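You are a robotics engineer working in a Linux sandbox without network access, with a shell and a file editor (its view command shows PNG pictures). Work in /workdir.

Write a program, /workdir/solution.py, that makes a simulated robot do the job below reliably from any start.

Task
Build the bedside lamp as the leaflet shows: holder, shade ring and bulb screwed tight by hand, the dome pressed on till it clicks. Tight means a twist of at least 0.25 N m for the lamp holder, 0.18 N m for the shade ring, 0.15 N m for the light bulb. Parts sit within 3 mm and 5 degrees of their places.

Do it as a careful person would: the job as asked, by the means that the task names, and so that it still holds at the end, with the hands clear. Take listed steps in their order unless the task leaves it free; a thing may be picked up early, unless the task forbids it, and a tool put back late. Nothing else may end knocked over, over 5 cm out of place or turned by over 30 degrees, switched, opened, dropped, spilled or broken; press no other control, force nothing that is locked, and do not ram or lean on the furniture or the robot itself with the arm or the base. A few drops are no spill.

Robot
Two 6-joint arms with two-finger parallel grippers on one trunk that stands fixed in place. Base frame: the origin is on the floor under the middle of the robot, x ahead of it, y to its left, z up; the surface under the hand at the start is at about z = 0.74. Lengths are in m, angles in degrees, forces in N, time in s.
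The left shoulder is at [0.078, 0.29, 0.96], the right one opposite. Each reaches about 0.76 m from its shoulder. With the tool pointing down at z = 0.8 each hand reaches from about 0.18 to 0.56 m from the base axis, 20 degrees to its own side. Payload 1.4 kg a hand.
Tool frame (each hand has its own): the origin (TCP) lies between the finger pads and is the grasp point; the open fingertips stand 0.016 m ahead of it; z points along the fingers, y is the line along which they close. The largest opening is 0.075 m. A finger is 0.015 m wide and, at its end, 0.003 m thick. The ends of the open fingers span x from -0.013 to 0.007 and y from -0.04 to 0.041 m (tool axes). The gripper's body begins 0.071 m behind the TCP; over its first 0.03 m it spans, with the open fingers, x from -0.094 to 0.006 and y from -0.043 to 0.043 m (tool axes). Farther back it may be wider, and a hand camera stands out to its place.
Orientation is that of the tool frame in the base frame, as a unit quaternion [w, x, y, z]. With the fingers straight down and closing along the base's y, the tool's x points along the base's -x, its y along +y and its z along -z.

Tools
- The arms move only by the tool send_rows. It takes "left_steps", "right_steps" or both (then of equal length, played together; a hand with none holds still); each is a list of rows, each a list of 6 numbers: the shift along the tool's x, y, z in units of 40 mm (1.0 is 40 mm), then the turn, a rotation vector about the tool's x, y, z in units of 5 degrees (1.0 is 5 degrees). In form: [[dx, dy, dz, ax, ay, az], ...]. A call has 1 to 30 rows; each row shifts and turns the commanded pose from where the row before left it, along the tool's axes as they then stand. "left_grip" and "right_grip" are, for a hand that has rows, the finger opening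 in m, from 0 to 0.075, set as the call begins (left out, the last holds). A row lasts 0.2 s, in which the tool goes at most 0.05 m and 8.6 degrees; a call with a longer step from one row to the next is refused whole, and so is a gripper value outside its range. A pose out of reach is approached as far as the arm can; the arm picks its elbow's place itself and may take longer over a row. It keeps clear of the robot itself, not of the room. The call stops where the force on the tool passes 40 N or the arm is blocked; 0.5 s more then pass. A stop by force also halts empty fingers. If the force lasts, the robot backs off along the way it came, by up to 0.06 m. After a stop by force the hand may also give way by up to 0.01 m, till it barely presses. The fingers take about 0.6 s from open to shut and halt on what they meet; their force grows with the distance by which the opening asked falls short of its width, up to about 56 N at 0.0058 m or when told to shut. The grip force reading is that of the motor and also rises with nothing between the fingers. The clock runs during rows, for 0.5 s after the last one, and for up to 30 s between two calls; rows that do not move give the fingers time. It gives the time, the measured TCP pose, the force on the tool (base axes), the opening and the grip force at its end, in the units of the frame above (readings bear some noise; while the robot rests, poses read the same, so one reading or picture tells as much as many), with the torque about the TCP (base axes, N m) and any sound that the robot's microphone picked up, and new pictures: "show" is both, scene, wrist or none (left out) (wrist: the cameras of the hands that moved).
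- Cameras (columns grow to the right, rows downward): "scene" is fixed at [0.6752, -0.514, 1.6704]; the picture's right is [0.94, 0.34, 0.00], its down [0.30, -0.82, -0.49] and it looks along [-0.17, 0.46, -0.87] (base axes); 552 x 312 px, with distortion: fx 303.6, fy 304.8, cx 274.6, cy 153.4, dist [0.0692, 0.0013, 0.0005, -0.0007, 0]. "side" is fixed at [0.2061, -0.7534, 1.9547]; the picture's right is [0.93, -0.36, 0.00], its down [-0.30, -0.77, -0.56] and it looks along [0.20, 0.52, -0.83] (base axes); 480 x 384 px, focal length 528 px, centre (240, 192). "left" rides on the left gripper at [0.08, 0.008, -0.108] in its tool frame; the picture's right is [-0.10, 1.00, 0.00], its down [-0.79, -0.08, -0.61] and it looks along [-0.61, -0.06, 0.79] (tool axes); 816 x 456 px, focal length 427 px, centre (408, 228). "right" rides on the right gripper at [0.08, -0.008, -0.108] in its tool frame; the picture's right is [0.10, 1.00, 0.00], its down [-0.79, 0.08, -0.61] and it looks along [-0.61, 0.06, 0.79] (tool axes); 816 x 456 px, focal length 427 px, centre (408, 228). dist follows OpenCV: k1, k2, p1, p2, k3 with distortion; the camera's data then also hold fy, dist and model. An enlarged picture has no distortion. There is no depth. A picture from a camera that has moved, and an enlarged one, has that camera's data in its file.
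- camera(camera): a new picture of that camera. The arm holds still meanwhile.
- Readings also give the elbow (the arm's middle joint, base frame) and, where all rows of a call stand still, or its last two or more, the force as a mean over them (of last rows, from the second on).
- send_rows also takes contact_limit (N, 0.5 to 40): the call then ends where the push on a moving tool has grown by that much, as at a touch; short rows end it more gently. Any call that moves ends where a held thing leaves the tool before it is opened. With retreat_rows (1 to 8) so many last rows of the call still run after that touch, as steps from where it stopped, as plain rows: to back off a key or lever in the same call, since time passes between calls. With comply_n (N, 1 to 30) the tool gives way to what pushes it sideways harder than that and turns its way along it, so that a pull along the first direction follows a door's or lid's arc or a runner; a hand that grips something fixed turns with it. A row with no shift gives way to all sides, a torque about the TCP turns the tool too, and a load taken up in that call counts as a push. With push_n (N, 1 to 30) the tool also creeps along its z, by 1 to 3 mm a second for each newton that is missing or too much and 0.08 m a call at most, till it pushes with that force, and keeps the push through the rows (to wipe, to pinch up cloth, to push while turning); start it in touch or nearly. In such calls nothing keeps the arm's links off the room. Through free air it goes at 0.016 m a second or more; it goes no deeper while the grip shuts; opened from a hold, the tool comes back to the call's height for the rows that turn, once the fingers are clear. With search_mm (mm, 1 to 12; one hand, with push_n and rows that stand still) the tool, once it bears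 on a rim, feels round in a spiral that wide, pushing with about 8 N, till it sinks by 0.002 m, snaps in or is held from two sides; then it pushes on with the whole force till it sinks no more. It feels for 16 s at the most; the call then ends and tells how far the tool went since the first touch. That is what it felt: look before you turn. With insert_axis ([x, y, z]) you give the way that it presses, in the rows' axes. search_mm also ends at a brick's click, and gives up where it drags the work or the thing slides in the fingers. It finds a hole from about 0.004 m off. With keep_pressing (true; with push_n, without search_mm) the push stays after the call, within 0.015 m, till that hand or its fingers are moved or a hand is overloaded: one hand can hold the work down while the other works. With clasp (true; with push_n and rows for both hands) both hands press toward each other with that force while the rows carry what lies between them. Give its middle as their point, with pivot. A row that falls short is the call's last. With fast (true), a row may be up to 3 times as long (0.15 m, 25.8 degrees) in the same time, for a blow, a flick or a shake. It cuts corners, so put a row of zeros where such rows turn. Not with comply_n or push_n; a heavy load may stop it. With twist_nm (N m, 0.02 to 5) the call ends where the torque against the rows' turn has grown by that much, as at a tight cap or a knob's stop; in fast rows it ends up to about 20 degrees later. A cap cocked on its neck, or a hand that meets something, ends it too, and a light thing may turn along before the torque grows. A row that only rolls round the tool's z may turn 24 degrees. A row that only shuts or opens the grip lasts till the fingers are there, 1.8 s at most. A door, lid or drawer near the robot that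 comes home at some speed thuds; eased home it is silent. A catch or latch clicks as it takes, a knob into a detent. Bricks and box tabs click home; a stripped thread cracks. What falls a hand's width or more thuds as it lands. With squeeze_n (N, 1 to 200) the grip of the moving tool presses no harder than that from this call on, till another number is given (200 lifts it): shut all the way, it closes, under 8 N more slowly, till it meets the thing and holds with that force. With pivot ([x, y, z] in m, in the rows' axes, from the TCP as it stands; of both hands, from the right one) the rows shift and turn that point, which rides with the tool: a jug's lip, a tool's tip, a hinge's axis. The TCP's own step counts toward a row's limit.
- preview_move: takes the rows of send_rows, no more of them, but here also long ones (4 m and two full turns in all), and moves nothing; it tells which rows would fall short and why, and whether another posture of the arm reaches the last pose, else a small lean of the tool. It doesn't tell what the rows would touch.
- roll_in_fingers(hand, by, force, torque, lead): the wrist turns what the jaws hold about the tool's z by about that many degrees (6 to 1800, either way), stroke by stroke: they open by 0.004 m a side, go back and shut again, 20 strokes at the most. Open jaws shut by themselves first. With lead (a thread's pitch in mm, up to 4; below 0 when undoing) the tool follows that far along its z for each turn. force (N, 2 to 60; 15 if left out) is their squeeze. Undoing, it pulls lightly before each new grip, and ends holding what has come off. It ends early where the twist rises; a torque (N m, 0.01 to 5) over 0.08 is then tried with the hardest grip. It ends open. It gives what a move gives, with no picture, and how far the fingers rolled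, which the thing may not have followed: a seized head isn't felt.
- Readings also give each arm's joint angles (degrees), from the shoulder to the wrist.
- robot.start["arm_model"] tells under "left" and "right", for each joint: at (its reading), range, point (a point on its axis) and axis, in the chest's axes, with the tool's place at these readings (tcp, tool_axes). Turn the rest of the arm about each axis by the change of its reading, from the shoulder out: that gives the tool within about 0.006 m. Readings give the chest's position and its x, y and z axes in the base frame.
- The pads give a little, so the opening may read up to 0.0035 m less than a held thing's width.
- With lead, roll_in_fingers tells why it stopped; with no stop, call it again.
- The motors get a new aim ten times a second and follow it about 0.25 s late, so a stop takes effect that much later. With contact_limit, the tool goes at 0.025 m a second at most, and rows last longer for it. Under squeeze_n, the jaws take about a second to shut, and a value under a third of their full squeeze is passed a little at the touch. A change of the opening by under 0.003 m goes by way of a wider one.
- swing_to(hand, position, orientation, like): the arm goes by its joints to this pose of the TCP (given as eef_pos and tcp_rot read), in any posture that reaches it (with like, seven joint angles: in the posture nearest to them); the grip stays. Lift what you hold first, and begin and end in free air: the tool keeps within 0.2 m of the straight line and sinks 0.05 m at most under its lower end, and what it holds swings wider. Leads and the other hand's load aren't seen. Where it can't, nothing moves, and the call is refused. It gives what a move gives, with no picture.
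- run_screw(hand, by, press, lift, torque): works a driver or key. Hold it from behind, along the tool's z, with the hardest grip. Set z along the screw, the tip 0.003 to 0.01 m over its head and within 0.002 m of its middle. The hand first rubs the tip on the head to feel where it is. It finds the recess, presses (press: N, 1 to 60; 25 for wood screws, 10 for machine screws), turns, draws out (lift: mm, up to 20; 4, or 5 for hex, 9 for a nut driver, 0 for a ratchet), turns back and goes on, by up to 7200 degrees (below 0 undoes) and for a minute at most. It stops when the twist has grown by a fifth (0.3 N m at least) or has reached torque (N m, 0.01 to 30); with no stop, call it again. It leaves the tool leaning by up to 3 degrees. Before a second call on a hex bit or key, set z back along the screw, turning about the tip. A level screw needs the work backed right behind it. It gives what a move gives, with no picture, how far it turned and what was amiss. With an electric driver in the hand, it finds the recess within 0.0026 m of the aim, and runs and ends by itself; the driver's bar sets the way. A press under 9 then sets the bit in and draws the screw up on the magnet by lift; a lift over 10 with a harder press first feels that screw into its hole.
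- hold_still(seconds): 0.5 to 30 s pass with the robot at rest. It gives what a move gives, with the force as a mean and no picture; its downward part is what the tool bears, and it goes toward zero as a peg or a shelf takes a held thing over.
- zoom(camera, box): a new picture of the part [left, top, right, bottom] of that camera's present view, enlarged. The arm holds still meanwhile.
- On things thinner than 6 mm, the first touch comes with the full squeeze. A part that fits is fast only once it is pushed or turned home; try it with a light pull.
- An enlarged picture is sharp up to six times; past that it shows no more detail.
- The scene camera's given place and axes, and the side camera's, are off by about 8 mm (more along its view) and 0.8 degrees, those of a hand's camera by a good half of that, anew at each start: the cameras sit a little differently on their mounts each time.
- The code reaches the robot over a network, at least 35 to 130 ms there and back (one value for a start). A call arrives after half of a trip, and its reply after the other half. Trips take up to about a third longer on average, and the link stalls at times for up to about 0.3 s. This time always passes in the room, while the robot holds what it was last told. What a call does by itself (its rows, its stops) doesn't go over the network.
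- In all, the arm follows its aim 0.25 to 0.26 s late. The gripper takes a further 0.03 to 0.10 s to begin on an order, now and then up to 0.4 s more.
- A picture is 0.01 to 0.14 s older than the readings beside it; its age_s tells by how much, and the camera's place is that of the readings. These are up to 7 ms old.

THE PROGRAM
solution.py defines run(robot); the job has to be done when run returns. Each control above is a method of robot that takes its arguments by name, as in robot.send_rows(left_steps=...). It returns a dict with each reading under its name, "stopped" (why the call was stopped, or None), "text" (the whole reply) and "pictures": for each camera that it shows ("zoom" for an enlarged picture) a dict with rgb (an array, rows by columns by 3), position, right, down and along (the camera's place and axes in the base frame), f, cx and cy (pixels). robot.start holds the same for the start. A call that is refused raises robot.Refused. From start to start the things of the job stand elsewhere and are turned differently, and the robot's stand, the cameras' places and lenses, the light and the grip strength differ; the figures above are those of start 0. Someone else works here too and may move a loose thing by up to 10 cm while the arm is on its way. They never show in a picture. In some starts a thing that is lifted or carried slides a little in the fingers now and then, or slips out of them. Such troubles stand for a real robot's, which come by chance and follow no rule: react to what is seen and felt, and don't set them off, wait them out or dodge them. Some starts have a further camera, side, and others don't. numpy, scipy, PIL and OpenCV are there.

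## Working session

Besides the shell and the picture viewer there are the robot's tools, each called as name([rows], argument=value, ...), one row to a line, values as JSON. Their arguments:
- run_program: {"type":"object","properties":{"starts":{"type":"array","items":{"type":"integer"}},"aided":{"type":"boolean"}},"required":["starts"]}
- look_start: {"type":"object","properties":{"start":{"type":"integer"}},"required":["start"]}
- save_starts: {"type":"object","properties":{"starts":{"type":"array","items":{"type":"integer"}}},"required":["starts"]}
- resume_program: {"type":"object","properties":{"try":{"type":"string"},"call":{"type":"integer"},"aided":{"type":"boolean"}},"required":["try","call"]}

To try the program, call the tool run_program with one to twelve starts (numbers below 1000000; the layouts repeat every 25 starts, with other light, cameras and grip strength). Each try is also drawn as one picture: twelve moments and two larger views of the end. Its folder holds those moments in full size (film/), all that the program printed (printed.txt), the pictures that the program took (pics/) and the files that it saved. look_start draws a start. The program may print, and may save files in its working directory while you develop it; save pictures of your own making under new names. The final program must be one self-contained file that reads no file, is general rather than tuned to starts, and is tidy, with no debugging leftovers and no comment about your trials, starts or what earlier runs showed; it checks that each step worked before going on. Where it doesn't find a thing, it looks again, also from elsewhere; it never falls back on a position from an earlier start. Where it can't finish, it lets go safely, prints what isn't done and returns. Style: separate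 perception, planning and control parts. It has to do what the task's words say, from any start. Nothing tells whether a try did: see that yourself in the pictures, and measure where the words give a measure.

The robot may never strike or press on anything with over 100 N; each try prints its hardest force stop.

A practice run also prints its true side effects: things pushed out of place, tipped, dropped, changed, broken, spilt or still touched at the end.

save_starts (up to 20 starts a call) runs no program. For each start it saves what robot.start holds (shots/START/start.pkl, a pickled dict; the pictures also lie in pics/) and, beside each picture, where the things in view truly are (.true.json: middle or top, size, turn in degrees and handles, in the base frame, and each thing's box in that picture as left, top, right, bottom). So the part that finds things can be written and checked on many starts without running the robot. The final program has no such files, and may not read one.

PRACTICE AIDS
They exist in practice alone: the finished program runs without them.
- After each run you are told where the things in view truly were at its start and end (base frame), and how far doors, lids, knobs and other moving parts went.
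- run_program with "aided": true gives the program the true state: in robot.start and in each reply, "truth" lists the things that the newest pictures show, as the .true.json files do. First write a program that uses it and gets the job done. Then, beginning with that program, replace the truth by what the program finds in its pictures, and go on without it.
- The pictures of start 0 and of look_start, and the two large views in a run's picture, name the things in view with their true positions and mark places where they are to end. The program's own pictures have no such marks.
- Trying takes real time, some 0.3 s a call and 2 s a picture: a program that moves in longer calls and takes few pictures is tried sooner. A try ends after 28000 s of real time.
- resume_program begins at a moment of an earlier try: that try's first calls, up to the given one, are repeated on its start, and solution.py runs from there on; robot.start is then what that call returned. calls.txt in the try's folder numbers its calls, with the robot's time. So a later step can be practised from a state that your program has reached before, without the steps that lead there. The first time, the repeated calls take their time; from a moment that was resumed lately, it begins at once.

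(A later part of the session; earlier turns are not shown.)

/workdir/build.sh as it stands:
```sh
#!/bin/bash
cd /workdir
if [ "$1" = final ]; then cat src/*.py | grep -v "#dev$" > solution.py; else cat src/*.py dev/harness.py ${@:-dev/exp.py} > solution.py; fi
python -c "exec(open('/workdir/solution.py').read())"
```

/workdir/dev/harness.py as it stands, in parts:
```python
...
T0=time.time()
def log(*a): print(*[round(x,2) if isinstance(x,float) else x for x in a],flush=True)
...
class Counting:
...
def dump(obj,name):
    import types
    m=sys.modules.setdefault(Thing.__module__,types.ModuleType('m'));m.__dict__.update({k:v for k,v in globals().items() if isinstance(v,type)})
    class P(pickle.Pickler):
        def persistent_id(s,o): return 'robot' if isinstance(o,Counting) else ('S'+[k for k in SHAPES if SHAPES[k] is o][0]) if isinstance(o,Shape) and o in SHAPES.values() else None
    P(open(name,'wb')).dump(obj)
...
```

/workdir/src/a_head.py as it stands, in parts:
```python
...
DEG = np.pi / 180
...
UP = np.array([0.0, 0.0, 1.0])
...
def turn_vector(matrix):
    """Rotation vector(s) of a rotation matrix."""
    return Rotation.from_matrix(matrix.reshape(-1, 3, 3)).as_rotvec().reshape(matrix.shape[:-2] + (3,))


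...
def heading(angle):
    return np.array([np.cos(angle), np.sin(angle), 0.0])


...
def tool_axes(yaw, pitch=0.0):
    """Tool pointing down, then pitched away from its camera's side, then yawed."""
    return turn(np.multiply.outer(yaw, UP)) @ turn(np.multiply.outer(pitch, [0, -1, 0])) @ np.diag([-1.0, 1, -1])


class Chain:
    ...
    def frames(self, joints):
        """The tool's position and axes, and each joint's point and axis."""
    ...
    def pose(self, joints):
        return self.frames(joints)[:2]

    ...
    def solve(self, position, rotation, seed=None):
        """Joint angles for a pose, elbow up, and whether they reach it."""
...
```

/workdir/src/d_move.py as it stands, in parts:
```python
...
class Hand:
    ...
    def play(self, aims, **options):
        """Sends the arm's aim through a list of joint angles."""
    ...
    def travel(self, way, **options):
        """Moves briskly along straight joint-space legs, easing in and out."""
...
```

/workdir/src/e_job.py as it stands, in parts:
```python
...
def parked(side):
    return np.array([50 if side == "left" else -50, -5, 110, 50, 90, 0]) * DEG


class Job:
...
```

run_program(starts=[23], aided=true)

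```text
start 23: the program ran to its end; ended at 637 s after 429 calls; force stops 0; side effects: none; picture: runs/023_start23/film.png
truly, at the start (base frame, m): lamp foot middle [0.472, 0.013, 0.811], turned 164.0 degrees; foot cover middle [0.556, 0.296, 0.757], turned 42.0 degrees; brass collar middle [0.368, 0.18, 0.745], turned 24.0 degrees; wooden sleeve middle [0.63, 0.16, 0.76], turned 84.0 degrees; green bead middle [0.332, 0.319, 0.752], turned 119.0 degrees; brass collar middle [0.608, 0.083, 0.745], turned -1.0 degrees; dark spacer middle [0.35, -0.025, 0.745], turned -87.0 degrees; lamp shade middle [0.61, -0.248, 0.76], turned -179.0 degrees; lamp holder middle [0.361, -0.181, 0.762], turned 171.0 degrees; shade ring middle [0.468, -0.161, 0.748], turned -76.0 degrees; light bulb middle [0.342, -0.338, 0.778], turned 50.0 degrees; opal dome middle [0.506, -0.465, 0.778], turned 161.0 degrees; bulb stand middle [0.38, -0.311, 0.751], turned -71.0 degrees
truly, at the end (base frame, m): lamp foot middle [0.472, 0.013, 0.811], turned 164.0 degrees; foot cover middle [0.473, 0.013, 0.759], turned 8.0 degrees; brass collar middle [0.473, 0.012, 0.856], turned 13.0 degrees; wooden sleeve middle [0.473, 0.013, 0.807], turned 62.0 degrees; green bead middle [0.473, 0.013, 0.839], turned 85.0 degrees; brass collar middle [0.473, 0.013, 0.781], turned -14.0 degrees; dark spacer middle [0.473, 0.013, 0.867], turned -77.0 degrees; lamp shade middle [0.61, -0.248, 0.76], turned -179.0 degrees; lamp holder middle [0.361, -0.181, 0.762], turned 171.0 degrees; shade ring middle [0.468, -0.161, 0.748], turned -76.0 degrees; light bulb middle [0.342, -0.338, 0.778], turned 50.0 degrees; opal dome middle [0.506, -0.465, 0.778], turned 161.0 degrees;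 bulb stand middle [0.38, -0.311, 0.751], turned -71.0 degrees; leaflet middle [0.832, -0.153, 0.873], turned -85.0 degrees
 567.2 F [-2.0, 1.2, -0.3] M [-0.02, 0.02, 0.0] gap 0.0288 
  inhand [ 0.1 -0.  -0.1] [-0.  -0.1  0. ] sup 0.91 158 gap 28.8
    view own [-1.3  0.8 -4. ] sup 0.91 158 0.84 199 tilt [1.5 0.1] => [-0.6  0.4 -4.4] +- [0.2 0.2 0.2] true [ 0.   0.  -5.5]
    view obs [-1.3 -0.4 -4.5] sup 0.68 56 0.74 147 tilt [ 1.4 -0.3] => [-0.6  0.4 -4.5] +- [0.2 0.1 0.1] true [ 0.   0.  -5.5]
  down [-0.3 -0.6 -0.1] t 570.1 F [-0.2, 0.4, 1.2] M [-0.03, 0.11, 0.01] gap 0.0288 
  drop 1.0
SEAT collar [ 0.  -0.2 -0. ] 0.93 0.67 foot [472.  13. 740.] tilt 0 yaw 164.0; collar [473.  12. 851.] tilt 0 yaw 13.0; collar [473.  13. 776.] tilt 0 yaw -14.0
PICK spacer left cost 0.0 q [ 47.5  27.5 115.4   7.5  88.8   0.7] local [ 0.  -0.2 -0. ] sup 0.8 191
  at [-0.3 -1.3  1.3] t 599.7 F [-2.3, 2.2, 3.6] M [-0.11, 0.04, -0.07] gap 0.0653 
  up [ 0.4  3.1 34.2] strain [ 0.1  0.2 -0.8 -0.4 -0.2 -0.4] t 607.1 F [-0.1, 0.2, -2.1] M [-0.01, -0.08, 0.05] gap 0.0426 
  inhand [-0.7  0.1 -0.4] [ 0.5 -0.1 -0.3] sup 0.8 149 gap 42.6
MATE spacer [34.1 34.7 79.8 36.6 88.3 -0.3]
  inhand [-0.1  0.   0.1] [ 0.   0.1 -0. ] sup 0.8 148 gap 42.6
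    view own [-1.1  1.1 19.9] sup 0.8 148 0.76 273 tilt [ 0.1 -0.3] => [-0.5  0.6 19.5] +- [1.2 1.  0.8] true [-1.   1.  19.5]
    view obs [-0.3  1.3 21.2] sup 0.88 97 0.64 277 tilt [-0.4 -0.5] => [-0.9  1.  20.6] +- [0.1 0.1 0.1] true [ 0.   0.  19.5]
  settled 1.09 t 624.8 F [4.0, -3.7, 0.4] M [0.04, 0.02, 0.01] gap 0.0426 
  inhand [-0. -0.  0.] [-0. -0.  0.] sup 0.81 150 gap 42.6
    view own [ 1.2 -0.6  5.6] sup 0.81 150 0.84 275 tilt [-0.2  0.2] => [ 0.9 -0.4  5.9] +- [0.3 0.3 0.2] true [ 2.  -1.   4.5]
    view obs [ 0.8 -0.9  5.7] sup 0.72 100 0.68 285 tilt [-0.4 -0. ] => [ 1.1 -0.5  5.7] +- [0.1 0.1 0.1] true [ 2.  -1.   4.5]
  sunk [ 0.4  0.8 -3.1] t 629.4 F [-1.7, 2.6, 0.9] M [-0.01, 0.02, -0.01] gap 0.0426 
  inhand [ 0.1 -0.1 -0.1] [ 0.1  0.1 -0. ] sup 0.8 147 gap 42.6
    view own [-0.2  0.3 -3. ] sup 0.8 147 0.78 289 tilt [ 0.7 -0.3] => [-0.1  0.4 -3.1] +- [0.2 0.2 0.2] true [ 0.   0.  -4.5]
    view obs [-1.2  0.1 -4.4] sup 0.68 106 0.68 278 tilt [ 0.5 -1. ] => [-0.4  0.4 -3.8] +- [0.1 0.1 0.1] true [ 0.   0.  -5.5]
  down [-0.6  1.3 -1.3] t 632.0 F [0.6, -0.4, 1.1] M [0.01, 0.09, -0.07] gap 0.0426 
  drop 1.0
SEAT spacer [ 0.7  0.3 -1.3] 0.76 0.62 foot [472.  13. 740.] tilt 0 yaw 164.0; spacer [473.  13. 862.] tilt 0 yaw -77.0
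real 462.32 cpu 45.03 {'send_rows': array([327. , 349.9]), 'camera': array([65. , 43.4]), 'zoom': array([37. , 25.1])}
```

```bash
cd /workdir/runs/023_start23; grep -v "inhand\|view own" printed.txt | sed 's/ M \[.*//; s/  */ /g' | cut -c1-170 | head -90
```

```text
left fingers 0.94 [ 0. -0.1 -0. -0.6 0.3 -1.3] [ 0.1 -0.8 2.3 2.4 -2.5 -0.5]
right fingers 0.91 [-0.2 0.3 -0.1 0.9 -1.1 2.5] [ 5.7 -4.1 1.5 -2. -3.8 4.6]
PICK cover left cost 0.0 q [ 0.3 29.6 113.7 -4.7 89.6 1.5] local [0.7 0.1 0.2] sup 0.87 262
 at [1.3 0.7 2.4] t 100.5 F [-2.2, 0.0, 2.6]
 up [-3.8 -0.1 31. ] strain [ 0.1 -1. -0.1 -1. -0.3 -0.1] t 108.6 F [-0.7, 0.4, -3.5]
MATE cover [34.1 26.2 96.7 17.2 88.6 1.5]
 view obs [-1.4 -1.3 35.9] sup 0.89 136 0.65 51 tilt [-0.4 -0.1] => [-1.2 -1.2 35.9] +- [2.2 0.6 0.3] true [-3. -2. 36.]
 view obs [-4. -2. 34.4] sup 0.76 197 0.5 54 tilt [-0.4 -0.3] => [-4. -2. 35.] +- [0.1 0.2 0.2] true [-4. -2. 35.]
 settled 1.25 t 134.4 F [-1.4, 0.1, 0.0]
 view obs [ 2.8 -0.3 6.3] sup 0.79 224 1.0 12 tilt [-0.5 -0.8] => [2.6 0.1 6.3] +- [0.2 0.7 0.7] true [3. 0. 8.]
 view obs [2.5 0.6 6.3] sup 0.79 217 1.0 16 tilt [-0.2 -0.6] => [2.5 0.6 6.3] +- [0.2 0.2 0.6] true [3. 1. 7.]
 settled 3.06 t 150.1 F [-0.5, -0.4, 1.0]
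 view obs [ 1.8 -1.3 4.8] sup 0.81 194 1.0 18 tilt [0.2 0.3] => [ 1.7 -0.9 4.8] +- [0.3 0.2 0.6] true [ 2. -1. 7.]
 settled 2.99 t 159.6 F [2.8, -1.6, -2.0]
 view obs [-0.3 0.4 3.1] sup 0.82 199 0.94 17 tilt [ 0.8 -0.2] => [-0.2 0.3 3.1] +- [0.3 0.2 0.5] true [0. 1. 4.]
 settled 1.14 t 162.5 F [1.4, -1.2, -1.4]
 view obs [ 0.6 -0.7 3.8] sup 0.83 189 0.95 19 tilt [ 0.3 -0.1] => [ 0.6 -0.6 3.8] +- [0.4 0.2 0.5] true [ 1. -1. 5.]
 sunk [-0.3 0.3 -5.5] t 166.5 F [-2.6, 0.9, -1.2]
 view obs [-0.2 0.2 -5.5] sup 0.82 192 1.0 14 tilt [ 1.3 -0.8] => [-0.2 0.2 -5.5] +- [0.4 0.2 0.5] true [ 0. 0. -6.]
 down [-0.2 0.1 1.6] t 169.3 F [0.6, 1.2, 0.5]
 down [-0.6 -0.2 0.4] t 171.7 F [0.4, -0.3, 0.5]
 down [-1. 0.2 0.3] t 173.9 F [-0.1, -0.4, 0.0]
 drop 18.5
SEAT cover [-0.3 -0. 1. ] 0.81 0.79 foot [472. 13. 740.] tilt 0 yaw 164.0; cover [473. 13. 742.] tilt 0 yaw 8.0
PICK collar left cost 0.0 q [20.9 59. 58.7 32.9 87.7 -1.4] local [ 3.2 -0.8 -0.1] sup 0.94 159
 at [ 0.4 -0.2 0.2] t 203.8 F [-5.3, 2.3, 1.9]
 up [ 0.8 1.3 32.9] strain [ 0.1 -1.5 0.1 -0.4 -0.3 -0.2] t 212.0 F [0.8, 0.5, -3.0]
MATE collar [34.1 34.8 79.5 37. 88.5 0.4]
 view obs [-3.3 -4.1 25.3] sup 0.89 84 0.58 59 tilt [-0.6 0.1] => [-2.8 -3.7 25.5] +- [0.2 0.2 0.2] true [-3. -4. 25.5]
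 settled 2.19 t 234.3 F [-0.3, -0.7, 1.0]
 view obs [ 1.1 -0.3 4.5] sup 0.94 65 0.9 39 tilt [0.1 0.8] => [ 1.3 -0.1 4.5] +- [0.2 0.2 0.1] true [2. 0. 4.5]
 settled 2.37 t 243.4 F [-0.2, -0.6, 0.2]
 view obs [ 0.3 -0.7 3.4] sup 0.89 64 0.95 37 tilt [0.7 1.2] => [ 0.5 -0.6 3.5] +- [0.1 0.1 0.1] true [1. 0. 3.5]
 sunk [ 0.1 0.5 -3.1] t 246.2 F [-1.8, 2.3, -0.1]
 view obs [-0.6 0.5 -3.1] sup 0.95 61 0.96 27 tilt [1.6 0.7] => [-0.5 0.4 -3. ] +- [0.2 0.1 0.2] true [ 0. 0. -3.5]
 down [-0.4 0.2 0.5] t 249.0 F [0.0, 1.4, 1.8]
 down [-0.6 0.8 -0.7] t 251.0 F [-0.2, -0.9, 0.9]
 down [-1.5 -0.4 0. ] t 253.2 F [-0.1, 0.3, 1.8]
 drop 15.3
SEAT collar [-0.1 -0.2 0. ] 0.92 0.83 foot [472. 13. 740.] tilt 0 yaw 164.0; collar [368. 180. 740.] tilt 0 yaw 24.0; collar [473. 13. 776.] tilt 0 yaw -14.0
PICK sleeve left cost 0.0 q [13.5 57.5 57.9 35.1 90. 2.6] local [-0.3 -0.1 -0.1] sup 0.61 161
 at [-5.1 0.7 -3.5] t 277.7 F [-7.3, 1.3, 1.1]
 up [ 0.1 0.5 35.1] strain [-0.2 -1. 0.1 -0.8 -0.3 0. ] t 285.2 F [2.0, -0.5, -1.4]
MATE sleeve [34. 33.7 78.3 40.3 88.3 -0.2]
 view obs [-1.4 -0.1 24.1] sup 0.8 87 0.53 58 tilt [-0.3 0.4] => [-1.5 0. 23.5] +- [0.2 0.2 0.2] true [-1. 0. 22.5]
 settled 12.76 t 301.4 F [2.5, -1.5, -1.0]
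 view obs [ 3.7 -2.4 6.6] sup 0.8 82 0.83 63 tilt [0.1 2. ] => [ 3.8 -2.3 6.6] +- [0.2 0.1 0.1] true [ 4. -2. 5.5]
 settled 4.24 t 311.4 F [2.9, -2.4, -0.8]
 view obs [-0.7 0.2 7.6] sup 0.85 87 0.68 63 tilt [0.9 1.8] => [-0.4 0.2 7.6] +- [0.1 0.1 0.1] true [0. 0. 5.5]
 settled 3.81 t 321.5 F [1.8, -2.8, 0.3]
 view obs [-0.2 -0.7 5.6] sup 0.83 86 0.79 61 tilt [0.9 1.9] => [-0. -0.5 5.8] +- [0.1 0.1 0.1] true [1. 0. 3.5]
 settled 4.7 t 331.2 F [1.4, -1.5, -1.0]
 view obs [0.1 0. 7.1] sup 0.78 92 0.62 60 tilt [0.6 1.7] => [0. 0.2 6.7] +- [0.1 0.1 0.1] true [1. 0. 4.5]
 settled 2.98 t 341.2 F [-1.7, 1.6, 0.5]
 view obs [ 1.9 -1.6 2.6] sup 0.68 98 0.75 59 tilt [0.4 1.9] => [ 1.9 -1.1 3. ] +- [0.1 0.1 0.1] true [ 3. -1. 1.5]
 settled 2.16 t 351.3 F [-1.7, 2.5, 0.9]
 view obs [0.2 0.3 2. ] sup 0.68 96 0.75 52 tilt [0.8 1.4] => [0.5 0.2 2. ] +- [0.1 0.1 0.1] true [1. 0. 0.5]
 sunk [ 0.3 0.8 -4. ] t 355.4 F [-2.0, 1.7, 0.0]
 view obs [-0.5 0.8 -4. ] sup 0.6 95 0.91 23 tilt [1.4 1. ] => [-0.2 0.8 -4. ] +- [0.2 0.2 0.2] true [ 1. 1. -5.5]
 down [-0.7 0.2 0.7] t 358.1 F [1.4, -0.3, 3.2]
 down [-1.4 0.4 1.2] t 360.5 F [0.5, 0.6, 2.0]
 down [-1.2 1.4 0. ] t 362.9 F [-1.7, 1.8, 4.8]
 drop 1.0
SEAT sleeve [ 0.4 0.3 -0.9] 0.89 0.84 foot [472. 13. 740.] tilt 0 yaw 164.0; sleeve [473. 13. 787.] tilt 0 yaw 62.0
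PICK bead left cost 0.0 q [ -6.2 -1. 153.9 -2.4 86. -4.2] local [ 0.1 -0.2 -0.2] sup 0.84 129
 at [1.6 0. 1.1] t 395.0 F [-1.3, -0.4, 0.5]
 up [-11.6 -0.7 33.4] strain [ 0.7 0.8 0. -1.2 -0. 0.1] t 400.8 F [-0.9, -1.0, -3.1]
MATE bead [34. 35.1 79.1 37. 87.9 -1.4]
 view obs [-6.3 -2.1 10.7] sup 0.76 68 0.62 63 tilt [0.5 0.6] => [-6.1 -2.1 10.8] +- [0.2 0.2 0.1] true [-6. -2. 10.5]
 settled 3.17 t 423.7 F [-3.1, 2.3, 0.4]
 view obs [ 1.7 -0.5 7.5] sup 0.81 62 0.81 43 tilt [ 0.8 -0.9] => [ 1.5 -0.3 7.1] +- [0.2 0.2 0.1] true [ 2. -1. 6.5]
 settled 1.71 t 433.1 F [-2.7, 1.0, -0.9]
 view obs [ 0.9 -0.6 6.1] sup 0.77 64 0.84 31 tilt [ 1.3 -0.9] => [ 0.7 -0.1 6.3] +- [0.2 0.1 0.1] true [ 2. -1. 5.5]
 settled 2.89 t 442.3 F [-1.4, 0.7, -0.5]
 view obs [ 1.8 -0.7 7.3] sup 0.83 66 0.85 39 tilt [ 1. -0.7] => [ 1.6 -0.5 7. ] +- [0.2 0.1 0.1] true [ 2. -1. 5.5]
 settled 3.01 t 452.3 F [-1.9, 1.2, -0.9]
 view obs [ 0.3 -0.1 6.4] sup 0.76 63 0.87 30 tilt [ 1.6 -0.6] => [0.2 0.1 6.1] +- [0.2 0.1 0.1] true [1. 0. 4.5]
 settled 3.07 t 461.8 F [-1.8, 1.0, -0.2]
 view obs [-0.3 0.5 6.6] sup 0.36 50 0.3 66 tilt [1.2 0.2] => [ 1.4 -0.9 6.5] +- [0.2 0.2 0.2] true [ 2. -1. 5.5]
 settled 2.28 t 471.1 F [-3.3, 2.3, -2.3]
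 view obs [0.6 0.2 5.9] sup 0.28 43 0.27 67 tilt [ 1.2 -0.1] => [ 1.5 -0.5 5.8] +- [0.2 0.2 0.2] true [ 3. -1. 4.5]
 sunk [-0.6 1.2 -6.5] t 475.7 F [-2.0, 1.3, 0.3]
 view obs [ 0.6 0. -6.1] sup 0.25 40 0.15 85 tilt [ 2.6 -1.2] => [-1. 1.1 -6.5] +- [0.3 0.2 0.3] true [ 1. 0. -9.5]
 down [-1.2 0.8 -5.5] t 478.3 F [5.7, -3.0, -1.5]
 down [-1.1 0.3 1.8] t 480.4 F [0.8, -0.1, 1.7]
 drop 1.0
SEAT bead [ 0.2 -0.3 -1.3] 0.71 0.68 foot [472. 13. 740.] tilt 0 yaw 164.0; bead [473. 13. 827.] tilt 0 yaw 85.0
PICK collar left cost 0.0 q [ 19.8 9.9 141.8 -1.3 87. -2.5] local [-0.1 -0.5 0. ] sup 0.9 165
 at [ 0.5 -0.4 1.1] t 510.1 F [-5.3, 3.1, 10.5]
 up [-5.5 3.4 31.5] strain [ 0.3 0.5 -0. -1.2 -0.2 0.6] t 515.9 F [0.0, 1.5, -1.8]
```

```bash
cd /workdir; cp dev/exp.py dev/exp_stack.py; cat > dev/exp.py <<'E'
def run(robot):
    robot=Counting(robot);job=Job(robot);h=job.hands[0];rng=np.random.default_rng(0);out=[]
    job.hands[1].travel([parked('right')])
    for R,z,p in((.48,.95,30),(.62,.93,42),(.3,.93,20)):
        q0=h.rig.solve(h.rig.base*[1,1,0]+heading(-.3)*R+UP*z,tool_axes(-.3,p*DEG))[0];h.travel([q0])
        pts,ax=h.rig.frames(q0)[2:];dz=np.cross(ax,h.pose[0]-pts)[:,2];way=np.where(np.abs(dz)>.02,-np.sign(dz),1);log('way',way)
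        for back,n in((.4,1),(.8,1),(.8,2),(1.5,2)):
            E=[]
            for k in range(9):
                t=q0+rng.normal(0,.15,6)*DEG;end=t+way*h.band;far=t-way*(h.band+back*DEG)
                h.play([far,far]+list(np.linspace(far,end,2*n+1)[2::2] if n>1 else [end])+[end])
                E.append((h.joints-t)*way/DEG)
            E=np.array(E);log(R,back,n,'mean',E[1:].mean(0)*100,'sd',E[1:].std(0)*100,'first',(E[0]-E[1:].mean(0))*100)
    log('real',time.time()-T0,robot.spent)
E
./build.sh
```

```text
(no output)
```

run_program(starts=[23,1])

```text
start 23: the program ran to its end; ended at 207 s after 112 calls; force stops 0; side effects: none; picture: runs/024_start23/film.png
truly, at the start (base frame, m): lamp foot middle [0.472, 0.013, 0.811], turned 164.0 degrees; foot cover middle [0.556, 0.296, 0.757], turned 42.0 degrees; brass collar middle [0.368, 0.18, 0.745], turned 24.0 degrees; wooden sleeve middle [0.63, 0.16, 0.76], turned 84.0 degrees; green bead middle [0.332, 0.319, 0.752], turned 119.0 degrees; brass collar middle [0.608, 0.083, 0.745], turned -1.0 degrees; dark spacer middle [0.35, -0.025, 0.745], turned -87.0 degrees; lamp shade middle [0.61, -0.248, 0.76], turned -179.0 degrees; lamp holder middle [0.361, -0.181, 0.762], turned 171.0 degrees; shade ring middle [0.468, -0.161, 0.748], turned -76.0 degrees; light bulb middle [0.342, -0.338, 0.778], turned 50.0 degrees; opal dome middle [0.506, -0.465, 0.778], turned 161.0 degrees; bulb stand middle [0.38, -0.311, 0.751], turned -71.0 degrees
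truly, at the end (base frame, m): lamp foot middle [0.472, 0.013, 0.811], turned 164.0 degrees; foot cover middle [0.556, 0.296, 0.757], turned 42.0 degrees; brass collar middle [0.368, 0.18, 0.745], turned 24.0 degrees; wooden sleeve middle [0.63, 0.16, 0.76], turned 84.0 degrees; green bead middle [0.332, 0.319, 0.752], turned 119.0 degrees; brass collar middle [0.608, 0.083, 0.745], turned -1.0 degrees; dark spacer middle [0.35, -0.025, 0.745], turned -87.0 degrees; lamp shade middle [0.61, -0.248, 0.76], turned -179.0 degrees; lamp holder middle [0.361, -0.181, 0.762], turned 171.0 degrees; shade ring middle [0.468, -0.161, 0.748], turned -76.0 degrees; light bulb middle [0.342, -0.338, 0.778], turned 50.0 degrees; opal dome middle [0.506, -0.465, 0.778], turned 161.0 degrees; bulb stand middle [0.38, -0.311, 0.751], turned -71.0 degrees
way [1. 1. 1. 1. 1. 1.]
0.48 0.4 1 mean [ -5.8  43.8 -45.4  55.5  -4.3 -25.2] sd [15.4 16.2 40.  32.4  8.6 12.7] first [  7.1 -42.4  42.8 -40.3   2.5  18.8]
0.48 0.8 1 mean [ -4.8  30.5 -43.8  39.7 -12.3 -21.7] sd [20.9 35.4 63.1 35.5 13.7 19.8] first [ 9.4  9.5 13.8 18.9  1.6 -3.5]
0.48 0.8 2 mean [  1.7  -0.8   4.3  42.5  -3.3 -12. ] sd [10.1 21.1 31.8 12.9 12.9 14.3] first [ 35.3  50.1 -52.6   0.1  21.8  38.5]
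0.48 1.5 2 mean [ 15.   -7.4   0.3  41.4  -6.7 -18.9] sd [16.5 33.1 67.7 39.4  9.8 14.4] first [  2.3  30.8 -18.7 -11.3   6.4   2.7]
way [1. 1. 1. 1. 1. 1.]
0.62 0.4 1 mean [-10.3  62.6 -29.   71.7  -3.1 -13.2] sd [ 11.1  60.1 110.7  67.6   7.6   6.1] first [-20.9 -64.1 243.1 -85.6  14.5   3. ]
0.62 0.8 1 mean [  0.3  67.2 -59.4  90.9 -14.5 -20.3] sd [13.4 57.9 96.2 51.8 10.5 15.3] first [ 14.3  -8.6  59.2 -38.8  -3.6  19.1]
0.62 0.8 2 mean [  3.5  -5.5  61.3   1.5  -5.2 -11.9] sd [18.4 36.3 90.2 41.  15.6 15. ] first [-15.   26.3  13.9   7.8  -4.3 -32.7]
0.62 1.5 2 mean [ 29.1  -1.1  23.5  11.4  -2.2 -15.5] sd [ 21.6  81.8 172.4  86.8  16.8  19.8] first [-27.3  44.1 -14.1  35.6 -16.  -28. ]
way [1. 1. 1. 1. 1. 1.]
0.3 0.4 1 mean [16.4 62.1 -1.7  6.7 21.3  4.6] sd [24.  17.3 31.5 29.8 11.9 12.1] first [ 27.7 -38.   56.  -21.8   2.2   3.7]
0.3 0.8 1 mean [17.8 37.1  4.5 32.  18.6  5.7] sd [17.9 21.1 24.  26.6  9.8 16. ] first [-36.6  20.7 -13.2   6.6  -9.2 -19.1]
0.3 0.8 2 mean [26.4 27.5 29.7 12.4 18.4 18.4] sd [20.8 22.8 31.2 20.9  6.4 17.2] first [-21.3  60.1 -57.4  13.8 -11.9 -10.3]
0.3 1.5 2 mean [42.2 40.7 18.9 22.  22.3 21.1] sd [15.2 20.  22.2 14.6  8.6 13.4] first [ 14.  -17.6  39.   -7.4  -2.2   6.2]
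real 88.14 {'send_rows': array([112. ,  87.7])}

start 1: the program ran to its end; ended at 204 s after 112 calls; force stops 0; side effects: none; picture: runs/024_start1/film.png
truly, at the start (base frame, m): lamp foot middle [0.592, -0.075, 0.811], turned 105.0 degrees; foot cover middle [0.331, 0.02, 0.757], turned 34.0 degrees; brass collar middle [0.564, 0.245, 0.745], turned -131.0 degrees; wooden sleeve middle [0.368, 0.251, 0.76], turned 137.0 degrees; green bead middle [0.467, -0.102, 0.752], turned -67.0 degrees; brass collar middle [0.489, 0.049, 0.745], turned -70.0 degrees; dark spacer middle [0.447, 0.357, 0.745], turned -163.0 degrees; lamp shade middle [0.533, -0.24, 0.76], turned -82.0 degrees; lamp holder middle [0.351, -0.124, 0.762], turned 100.0 degrees; shade ring middle [0.402, -0.244, 0.748], turned -20.0 degrees; light bulb middle [0.299, -0.39, 0.778], turned 53.0 degrees; opal dome middle [0.445, -0.46, 0.778], turned -145.0 degrees; bulb stand middle [0.295, -0.27, 0.751], turned -90.0 degrees
truly, at the end (base frame, m): lamp foot middle [0.592, -0.075, 0.811], turned 105.0 degrees; foot cover middle [0.331, 0.02, 0.757], turned 34.0 degrees; brass collar middle [0.564, 0.245, 0.745], turned -131.0 degrees; wooden sleeve middle [0.368, 0.251, 0.76], turned 137.0 degrees; green bead middle [0.467, -0.102, 0.752], turned -67.0 degrees; brass collar middle [0.489, 0.049, 0.745], turned -70.0 degrees; dark spacer middle [0.447, 0.357, 0.745], turned -163.0 degrees; lamp shade middle [0.533, -0.24, 0.76], turned -82.0 degrees; lamp holder middle [0.351, -0.124, 0.762], turned 100.0 degrees; shade ring middle [0.402, -0.244, 0.748], turned -20.0 degrees; light bulb middle [0.299, -0.39, 0.778], turned 53.0 degrees; opal dome middle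 [0.445, -0.46, 0.778], turned -145.0 degrees; bulb stand middle [0.295, -0.27, 0.751], turned -90.0 degrees
way [1. 1. 1. 1. 1. 1.]
0.48 0.4 1 mean [-16.8   8.4  30.5  32.6  -4.1  -7.7] sd [14.2 33.  76.4 52.3 12.  14.9] first [ 33.6   6.6 -69.7  44.5  12.8  30.9]
0.48 0.8 1 mean [  0.3 -27.1  53.6  -7.5 -10.4  -5.4] sd [11.8 29.2 52.8 35.3  7.9 11.6] first [-16.3 -47.8  10.8   7.5  -3.9 -12.2]
0.48 0.8 2 mean [  3.1   7.9   7.1  19.3 -13.2   4.3] sd [ 9.9 31.1 65.6 33.8  5.8  9.3] first [  0.1 -32.1   5.3   2.7 -15.7  12.4]
0.48 1.5 2 mean [ -5.4  22.5 -24.9  36.9 -22.8 -29.3] sd [17.2 30.  52.3 25.6 13.9 12.3] first [-13.8 -85.8  59.3  33.3 -20.1   0.2]
way [1. 1. 1. 1. 1. 1.]
0.62 0.4 1 mean [-4.3 18.9 59.  12.  -4.2 -4.1] sd [10.6 37.8 82.  50.3 10.   9.5] first [ 2.7 -5.8 50.1 31.7 18.1 15.5]
0.62 0.8 1 mean [  -9.   128.  -102.3   98.8  -21.5  -12.9] sd [ 13.3  54.3 136.8  71.5  12.    7. ] first [-17.4  -7.7 -90.    9.7 -14.3  -6.7]
0.62 0.8 2 mean [-11.4  48.4 -37.9  65.5 -17.4 -21.7] sd [ 15.3  27.8 113.8  62.6  11.6   6.3] first [ -7.7  28.6 186.8 -12.5  -5.8 -12.3]
0.62 1.5 2 mean [ 17.   -4.9 -11.7  32.2 -19.4  -9.6] sd [18.1 38.2 88.1 50.5 10.5 16.5] first [ 25.9  58.7 -92.8  88.1  24.5   9.7]
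way [1. 1. 1. 1. 1. 1.]
0.3 0.4 1 mean [ 6.7 68.  -7.7  4.2 14.5 11.2] sd [25.6 28.9 26.8 28.7 15.1 21.1] first [ 35.5  -5.5 -45.8  30.9   6.5   0.9]
0.3 0.8 1 mean [11.1 58.3 -7.8 17.2 -2.4  2.5] sd [27.6 28.8 39.8 32.2  8.6 22.7] first [-25.8 -41.3  62.1 -16.  -17.7 -36.4]
0.3 0.8 2 mean [-13.8  50.3 -23.5  44.1 -17.6 -13.6] sd [15.3 16.8 33.6 20.6 10.  16.8] first [  9.6 -19.3  74.  -54.7 -15.5   4.2]
0.3 1.5 2 mean [ -3.5  59.8  -0.1  22.6 -18.6  -8.8] sd [28.7 25.7 19.9 31.7 13.3 21. ] first [-28.4  40.3 -60.1  23.5  -4.1 -23.5]
real 89.25 {'send_rows': array([112. ,  88.7])}
```

```bash
cd /workdir; cat > dev/exp.py <<'E'
def run(robot):
    robot=Counting(robot);job=Job(robot);h=job.hands[0];rng=np.random.default_rng(0);out=[]
    job.hands[1].travel([parked('right')])
    R,z,p=.6,.93,42
    q0=h.rig.solve(h.rig.base*[1,1,0]+heading(0)*R+UP*z,tool_axes(0.,p*DEG))[0];h.travel([q0]);p0,R0=h.rig.chain.pose(q0)
    def rep(tag):
        p,Rr=h.rig.chain.pose(h.joints);out.append((tag,h.aim.copy(),h.joints.copy(),h.reply['clock']));print(tag,np.round((h.joints-q0)/DEG*100).astype(int),(p-p0)*1000,h.force)
    for k in range(3): h.play([h.aim]*3);rep('rest')
    for k in range(10):
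        end=q0+h.band;far=q0-(h.band+.8*DEG);h.play([far,far,(far+end)/2,end,end]);rep('same')
    for k in range(5):
        end=q0+h.band;far=q0-(h.band+.8*DEG);h.play([far,far,(far+end)/2,end,end]+[end]*8);rep('long')
    for k in range(5):
        end=q0+h.band;far=q0-(h.band+.8*DEG);h.play([far,far]);h.play(np.linspace(far,end,9)[1:]);rep('slow')
    h.play([q0]);rep('mid')
    for k in range(5):
        d=np.array([0,0,0,0,2,0])*DEG;h.play([q0-d,q0-d,q0+d/2,q0+d/2]);rep('j5')
    pickle.dump(out,open('out.pkl','wb'))
E
./build.sh
```

```text
(no output)
```

run_program(starts=[23])

```text
start 23: the program ran to its end; ended at 75 s after 36 calls; force stops 0; side effects: none; picture: runs/025_start23/film.png
truly, at the start (base frame, m): lamp foot middle [0.472, 0.013, 0.811], turned 164.0 degrees; foot cover middle [0.556, 0.296, 0.757], turned 42.0 degrees; brass collar middle [0.368, 0.18, 0.745], turned 24.0 degrees; wooden sleeve middle [0.63, 0.16, 0.76], turned 84.0 degrees; green bead middle [0.332, 0.319, 0.752], turned 119.0 degrees; brass collar middle [0.608, 0.083, 0.745], turned -1.0 degrees; dark spacer middle [0.35, -0.025, 0.745], turned -87.0 degrees; lamp shade middle [0.61, -0.248, 0.76], turned -179.0 degrees; lamp holder middle [0.361, -0.181, 0.762], turned 171.0 degrees; shade ring middle [0.468, -0.161, 0.748], turned -76.0 degrees; light bulb middle [0.342, -0.338, 0.778], turned 50.0 degrees; opal dome middle [0.506, -0.465, 0.778], turned 161.0 degrees; bulb stand middle [0.38, -0.311, 0.751], turned -71.0 degrees
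truly, at the end (base frame, m): lamp foot middle [0.472, 0.013, 0.811], turned 164.0 degrees; foot cover middle [0.556, 0.296, 0.757], turned 42.0 degrees; brass collar middle [0.368, 0.18, 0.745], turned 24.0 degrees; wooden sleeve middle [0.63, 0.16, 0.76], turned 84.0 degrees; green bead middle [0.332, 0.319, 0.752], turned 119.0 degrees; brass collar middle [0.608, 0.083, 0.745], turned -1.0 degrees; dark spacer middle [0.35, -0.025, 0.745], turned -87.0 degrees; lamp shade middle [0.61, -0.248, 0.76], turned -179.0 degrees; lamp holder middle [0.361, -0.181, 0.762], turned 171.0 degrees; shade ring middle [0.468, -0.161, 0.748], turned -76.0 degrees; light bulb middle [0.342, -0.338, 0.778], turned 50.0 degrees; opal dome middle [0.506, -0.465, 0.778], turned 161.0 degrees; bulb stand middle [0.38, -0.311, 0.751], turned -71.0 degrees
rest [ 40 -77  84 -53 -11  -9] [-0.7 -4.4  3.4] [-5.8  0.3 -0.5]
rest [ 41 -77  83 -54 -11  -9] [-0.6 -4.5  3.5] [-4.7  0.1  0. ]
rest [ 41 -71  73 -51 -11  -9] [-0.4 -4.6  3.4] [-4.9  0.7 -1.2]
same [  9   0 -39  25 -29 -20] [ 0.4 -1.6  2.1] [-0.1 -0.3  1.6]
same [ 10  -7  62 -15  -9 -22] [-1.6 -1.1 -3.1] [-0.1  0.1  0.9]
same [ 26  43 -18  66  -7   0] [-2.  -2.9 -4.6] [-3.5  0.2 -0.7]
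same [  2  38 -61  74  -2 -20] [-0.7 -0.1 -1.5] [-0.4  1.2 -0.1]
same [  3  24 -19  13   8 -21] [ 0.1  0.  -1.5] [1.4 0.4 1.3]
same [-20  16  52   3 -31 -31] [-2.1  1.4 -5.2] [2.4 1.1 1.9]
same [ 16  24 -47  56  -9  -9] [-0.5 -1.9 -0.5] [1.5 1.5 0.7]
same [ 27  22 -57  46   1   7] [ 0.2 -2.8  0.6] [1.6 0.  0.9]
same [-28  10  52   6 -19 -42] [-2.1  2.7 -4.6] [-0.3 -0.7  1.4]
same [ 10  -9 172 -64 -21  -2] [-3.8 -1.6 -9.1] [ 2.6 -0.8  1.5]
long [ -7 -10  60 -35  -2  -2] [-0.8  0.7 -2.2] [1.7 0.1 2.2]
long [  23   86 -129  122    0  -12] [-0.4 -2.3 -2.9] [-0.9 -0.3  0.1]
long [ 12  66 -92  49  -3 -10] [ 1.1 -1.3 -1.7] [0.2 0.  1. ]
long [-18  69 -92  43 -33 -51] [ 1.3  1.3 -1.9] [-0.5  0.4  1.6]
long [ 12  56 115 -43 -28  -1] [ -2.9  -2.1 -12.3] [2.3 0.2 0.9]
slow [-17 -54 112 -55 -41 -22] [-1.7  0.7 -0.8] [ 1.1 -0.1  1.6]
slow [ -4 -56 147 -81 -48 -18] [-2.  -0.8 -2.3] [1.5 0.7 1.6]
slow [ -5 -55  98 -31 -31  -9] [-2.1 -0.3 -0.3] [-0.6  0.6  0.4]
slow [ -4 -62  95 -75 -30 -19] [-0.3 -0.3  1.6] [0.  0.7 1.6]
slow [  1 -69 160 -75 -31 -21] [-2.6 -0.8 -2. ] [-0.2 -0.2  1.1]
mid [ -9 -64 147 -51 -29 -21] [-3.   0.2 -2.1] [-4.  -0.2 -1.1]
j5 [-13 -65 142 -45  11 -23] [-3.1  1.9 -1.8] [-5.   0.4 -2. ]
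j5 [-11 -61 129 -46  21 -20] [-2.6  1.9 -1.4] [-4.8  0.3 -2.2]
j5 [ -9 -70 140 -56  21 -20] [-2.6  1.7 -1. ] [-1.1  0.4  0.3]
j5 [ -7 -67 134 -54  29 -20] [-2.5  1.7 -0.9] [-0.8 -0.4 -0.9]
j5 [-11 -66 133 -55  10 -22] [-2.4  1.6 -0.9] [-3.4 -0.2 -0.7]
```

```bash
cd /workdir; cat > dev/exp.py <<'E'
def run(robot):
    robot=Counting(robot);job=Job(robot);h=job.hands[0];rng=np.random.default_rng(0);out=[]
    job.hands[1].travel([parked('right')])
    R,z,p=.5,.93,30
    q0=h.rig.solve(h.rig.base*[1,1,0]+heading(0)*R+UP*z,tool_axes(0.,p*DEG))[0];h.travel([q0]);p0,R0=h.rig.chain.pose(q0)
    for tag,mask,n,back in(('all14',[1]*6,14,.6),('all7',[1]*6,7,.6),('all3',[1]*6,3,.6),('w6',[0,0,0,1,1,0],6,.6),('w3',[0,0,0,1,1,0],3,.6),('w1',[0,0,0,1,1,0],1,.6),('w3s',[0,0,0,1,1,0],3,.2)):
        mask=np.array(mask);P=[]
        for k in range(11):
            end=q0+h.band*mask;far=q0-(h.band+back*DEG)*mask
            h.play(np.vstack([np.linspace(h.aim,far,n+1)[1:],[far],np.linspace(far,end,n+1)[1:],[end]]))
            p,Rr=h.rig.chain.pose(h.joints);P.append(np.r_[(h.joints-q0)/DEG*100,(p-p0)*1000,turn_vector(Rr@R0.T)/DEG*10]);out.append((tag,h.aim.copy(),h.joints.copy(),h.force,h.torque))
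        P=np.array(P)[1:];print(tag,'mean',P.mean(0),'\n   sd',P.std(0),'\n   dsd',np.diff(P,axis=0).std(0)/1.41)
    pickle.dump(out,open('out.pkl','wb'))
E
./build.sh
```

```text
(no output)
```

run_program(starts=[23,1])

```text
start 23: the program ran to its end; ended at 250 s after 79 calls; force stops 0; side effects: none; picture: runs/026_start23/film.png
truly, at the start (base frame, m): lamp foot middle [0.472, 0.013, 0.811], turned 164.0 degrees; foot cover middle [0.556, 0.296, 0.757], turned 42.0 degrees; brass collar middle [0.368, 0.18, 0.745], turned 24.0 degrees; wooden sleeve middle [0.63, 0.16, 0.76], turned 84.0 degrees; green bead middle [0.332, 0.319, 0.752], turned 119.0 degrees; brass collar middle [0.608, 0.083, 0.745], turned -1.0 degrees; dark spacer middle [0.35, -0.025, 0.745], turned -87.0 degrees; lamp shade middle [0.61, -0.248, 0.76], turned -179.0 degrees; lamp holder middle [0.361, -0.181, 0.762], turned 171.0 degrees; shade ring middle [0.468, -0.161, 0.748], turned -76.0 degrees; light bulb middle [0.342, -0.338, 0.778], turned 50.0 degrees; opal dome middle [0.506, -0.465, 0.778], turned 161.0 degrees; bulb stand middle [0.38, -0.311, 0.751], turned -71.0 degrees
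truly, at the end (base frame, m): lamp foot middle [0.472, 0.013, 0.811], turned 164.0 degrees; foot cover middle [0.556, 0.296, 0.757], turned 42.0 degrees; brass collar middle [0.368, 0.18, 0.745], turned 24.0 degrees; wooden sleeve middle [0.63, 0.16, 0.76], turned 84.0 degrees; green bead middle [0.332, 0.319, 0.752], turned 119.0 degrees; brass collar middle [0.608, 0.083, 0.745], turned -1.0 degrees; dark spacer middle [0.35, -0.025, 0.745], turned -87.0 degrees; lamp shade middle [0.61, -0.248, 0.76], turned -179.0 degrees; lamp holder middle [0.361, -0.181, 0.762], turned 171.0 degrees; shade ring middle [0.468, -0.161, 0.748], turned -76.0 degrees; light bulb middle [0.342, -0.338, 0.778], turned 50.0 degrees; opal dome middle [0.506, -0.465, 0.778], turned 161.0 degrees; bulb stand middle [0.38, -0.311, 0.751], turned -71.0 degrees
all14 mean [ 10.3 -38.1  12.3  91.    8.4  -0.9  -4.   -0.6   1.2   0.8   6.5  -0.7] 
   sd [ 6.4 41.6 30.7 25.   7.3  7.3  1.8  0.5  2.6  0.5  2.5  0.8] 
   dsd [ 4.7  7.3 31.3  8.8  8.   5.6  1.3  0.3  2.1  0.5  3.2  0.7]
all7 mean [  -7.1 -115.5   44.7  132.1   -2.2   -6.1   -6.7    0.6    5.2    0.1    6.1    0.1] 
   sd [12.3  8.6 25.6 26.8 12.2  4.5  0.7  0.8  1.6  1.1  2.3  0.8] 
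   dsd [12.5  3.3 28.3 25.8 13.6  4.6  0.3  0.7  1.4  1.3  0.7  0.7]
all3 mean [  -0.7 -142.3   92.6  113.    -4.5  -14.6   -7.9    0.     4.9    0.3    6.3   -1.4] 
   sd [16.5  5.5 46.1 40.7  8.8  9.1  0.8  1.2  1.9  0.8  1.5  1.7] 
   dsd [20.8  2.5 46.6 48.5  9.4 10.   0.6  1.6  2.   1.1  1.3  2.3]
w6 mean [ -19.4 -167.3  135.4  106.9  -29.3  -11.    -9.4    0.9    4.5   -2.     7.5   -0.5] 
   sd [ 3.7  4.1  4.5 28.   5.6  1.2  1.   0.3  0.3  0.4  2.1  0.5] 
   dsd [ 3.5  1.4  1.8 15.6  6.4  1.2  0.6  0.3  0.3  0.5  1.6  0.5]
w3 mean [ -16.8 -181.2  131.6  114.   -28.8  -10.6   -9.5    0.7    5.8   -2.     6.4   -0.7] 
   sd [ 5.5  2.9  3.2 31.6 13.5  1.   1.2  0.3  0.5  1.2  3.1  0.4] 
   dsd [ 4.3  2.5  3.2 28.8  4.3  1.   1.1  0.3  0.4  0.4  2.8  0.3]
w1 mean [ -13.4 -187.4  135.    92.7   -8.9  -10.6   -8.7    1.     6.4   -0.3    4.    -0. ] 
   sd [ 6.9  2.1  6.4 27.7  0.5  0.8  1.   0.6  0.3  0.1  2.5  0.7] 
   dsd [ 3.5  0.8  4.6 25.5  0.5  1.   1.   0.3  0.4  0.1  2.5  0.3]
w3s mean [  -9.9 -195.2  157.8   61.1   -3.9  -10.8   -8.4    0.8    6.2    0.2    2.4   -0.1] 
   sd [ 3.7  3.1  5.3 29.3  4.3  1.4  1.   0.2  0.4  0.4  2.8  0.3] 
   dsd [ 2.   2.1  3.5 26.9  3.1  1.6  0.9  0.2  0.4  0.2  2.6  0.3]

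start 1: the program ran to its end; ended at 249 s after 79 calls; force stops 0; side effects: none; picture: runs/026_start1/film.png
truly, at the start (base frame, m): lamp foot middle [0.592, -0.075, 0.811], turned 105.0 degrees; foot cover middle [0.331, 0.02, 0.757], turned 34.0 degrees; brass collar middle [0.564, 0.245, 0.745], turned -131.0 degrees; wooden sleeve middle [0.368, 0.251, 0.76], turned 137.0 degrees; green bead middle [0.467, -0.102, 0.752], turned -67.0 degrees; brass collar middle [0.489, 0.049, 0.745], turned -70.0 degrees; dark spacer middle [0.447, 0.357, 0.745], turned -163.0 degrees; lamp shade middle [0.533, -0.24, 0.76], turned -82.0 degrees; lamp holder middle [0.351, -0.124, 0.762], turned 100.0 degrees; shade ring middle [0.402, -0.244, 0.748], turned -20.0 degrees; light bulb middle [0.299, -0.39, 0.778], turned 53.0 degrees; opal dome middle [0.445, -0.46, 0.778], turned -145.0 degrees; bulb stand middle [0.295, -0.27, 0.751], turned -90.0 degrees
truly, at the end (base frame, m): lamp foot middle [0.592, -0.075, 0.811], turned 105.0 degrees; foot cover middle [0.331, 0.02, 0.757], turned 34.0 degrees; brass collar middle [0.564, 0.245, 0.745], turned -131.0 degrees; wooden sleeve middle [0.368, 0.251, 0.76], turned 137.0 degrees; green bead middle [0.467, -0.102, 0.752], turned -67.0 degrees; brass collar middle [0.489, 0.049, 0.745], turned -70.0 degrees; dark spacer middle [0.447, 0.357, 0.745], turned -163.0 degrees; lamp shade middle [0.533, -0.24, 0.76], turned -82.0 degrees; lamp holder middle [0.351, -0.124, 0.762], turned 100.0 degrees; shade ring middle [0.402, -0.244, 0.748], turned -20.0 degrees; light bulb middle [0.299, -0.39, 0.778], turned 53.0 degrees; opal dome middle [0.445, -0.46, 0.778], turned -145.0 degrees;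 bulb stand middle [0.295, -0.27, 0.751], turned -90.0 degrees; leaflet middle [0.799, -0.03, 0.873], turned -92.0 degrees
all14 mean [ -2.1 -53.8  26.9  90.3   0.9  10.1  -4.5   0.1   1.6  -0.4   6.3   1.1] 
   sd [12.3 34.8 27.1 36.6 10.8 13.9  1.9  0.9  2.4  0.7  2.8  0.6] 
   dsd [11.1  8.8 22.4 17.4 11.2 12.7  0.7  0.8  1.6  0.8  2.1  0.5]
all7 mean [ -11.2 -123.7   60.5  126.4   -6.3   -2.5   -7.1    0.8    5.    -0.4    6.3    0.6] 
   sd [10.8 11.9 47.2 29.8 11.9  6.2  1.1  0.9  2.2  1.2  2.6  0.7] 
   dsd [11.4  5.1 51.9 33.1  9.6  5.5  1.1  0.8  2.4  0.8  2.4  0.6]
all3 mean [  -6.7 -143.2  104.2   94.4   -4.3    3.2   -7.7    0.4    4.5   -0.5    5.5    0.7] 
   sd [14.1 10.5 70.1 34.3  7.   9.1  1.8  1.1  3.   0.7  3.2  1.2] 
   dsd [11.2  7.  63.7 30.8  5.4 10.7  1.7  0.9  3.1  0.6  3.3  1.1]
w6 mean [ -30.3 -169.9  145.7   88.9  -18.9    2.1   -9.1    2.     4.4   -1.8    6.5    2.3] 
   sd [ 5.1  6.   1.3 18.6  2.7  2.7  0.7  0.4  0.4  0.1  1.5  0.7] 
   dsd [ 4.3  1.7  1.3 17.2  1.9  2.   0.7  0.4  0.3  0.1  1.7  0.4]
w3 mean [ -26.8 -185.4  144.8  113.   -19.1    0.1  -10.     1.7    5.4   -1.7    7.2    1.7] 
   sd [ 6.   3.3  1.7 24.1  2.3  1.1  1.   0.5  0.5  0.2  2.6  0.5] 
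   dsd [ 7.3  1.4  1.  21.8  2.2  1.4  0.9  0.6  0.3  0.2  2.2  0.7]
w1 mean [ -30.2 -191.   152.    94.   -21.3   -0.3   -9.5    2.     5.7   -1.8    5.5    1.9] 
   sd [ 5.2  2.5  4.5 20.3  2.6  1.   0.8  0.4  0.3  0.2  1.9  0.5] 
   dsd [ 4.9  2.2  2.9 17.6  2.8  0.9  0.7  0.4  0.4  0.2  1.8  0.4]
w3s mean [ -23.3 -198.2  154.    88.    -1.1    1.2   -9.3    2.     6.3   -0.2    4.4    2.4] 
   sd [ 4.   0.9  1.4 22.7  1.1  1.   0.9  0.4  0.4  0.1  2.3  0.4] 
   dsd [ 4.2  0.7  1.4 21.   1.3  1.1  0.8  0.4  0.3  0.1  2.1  0.4]
```

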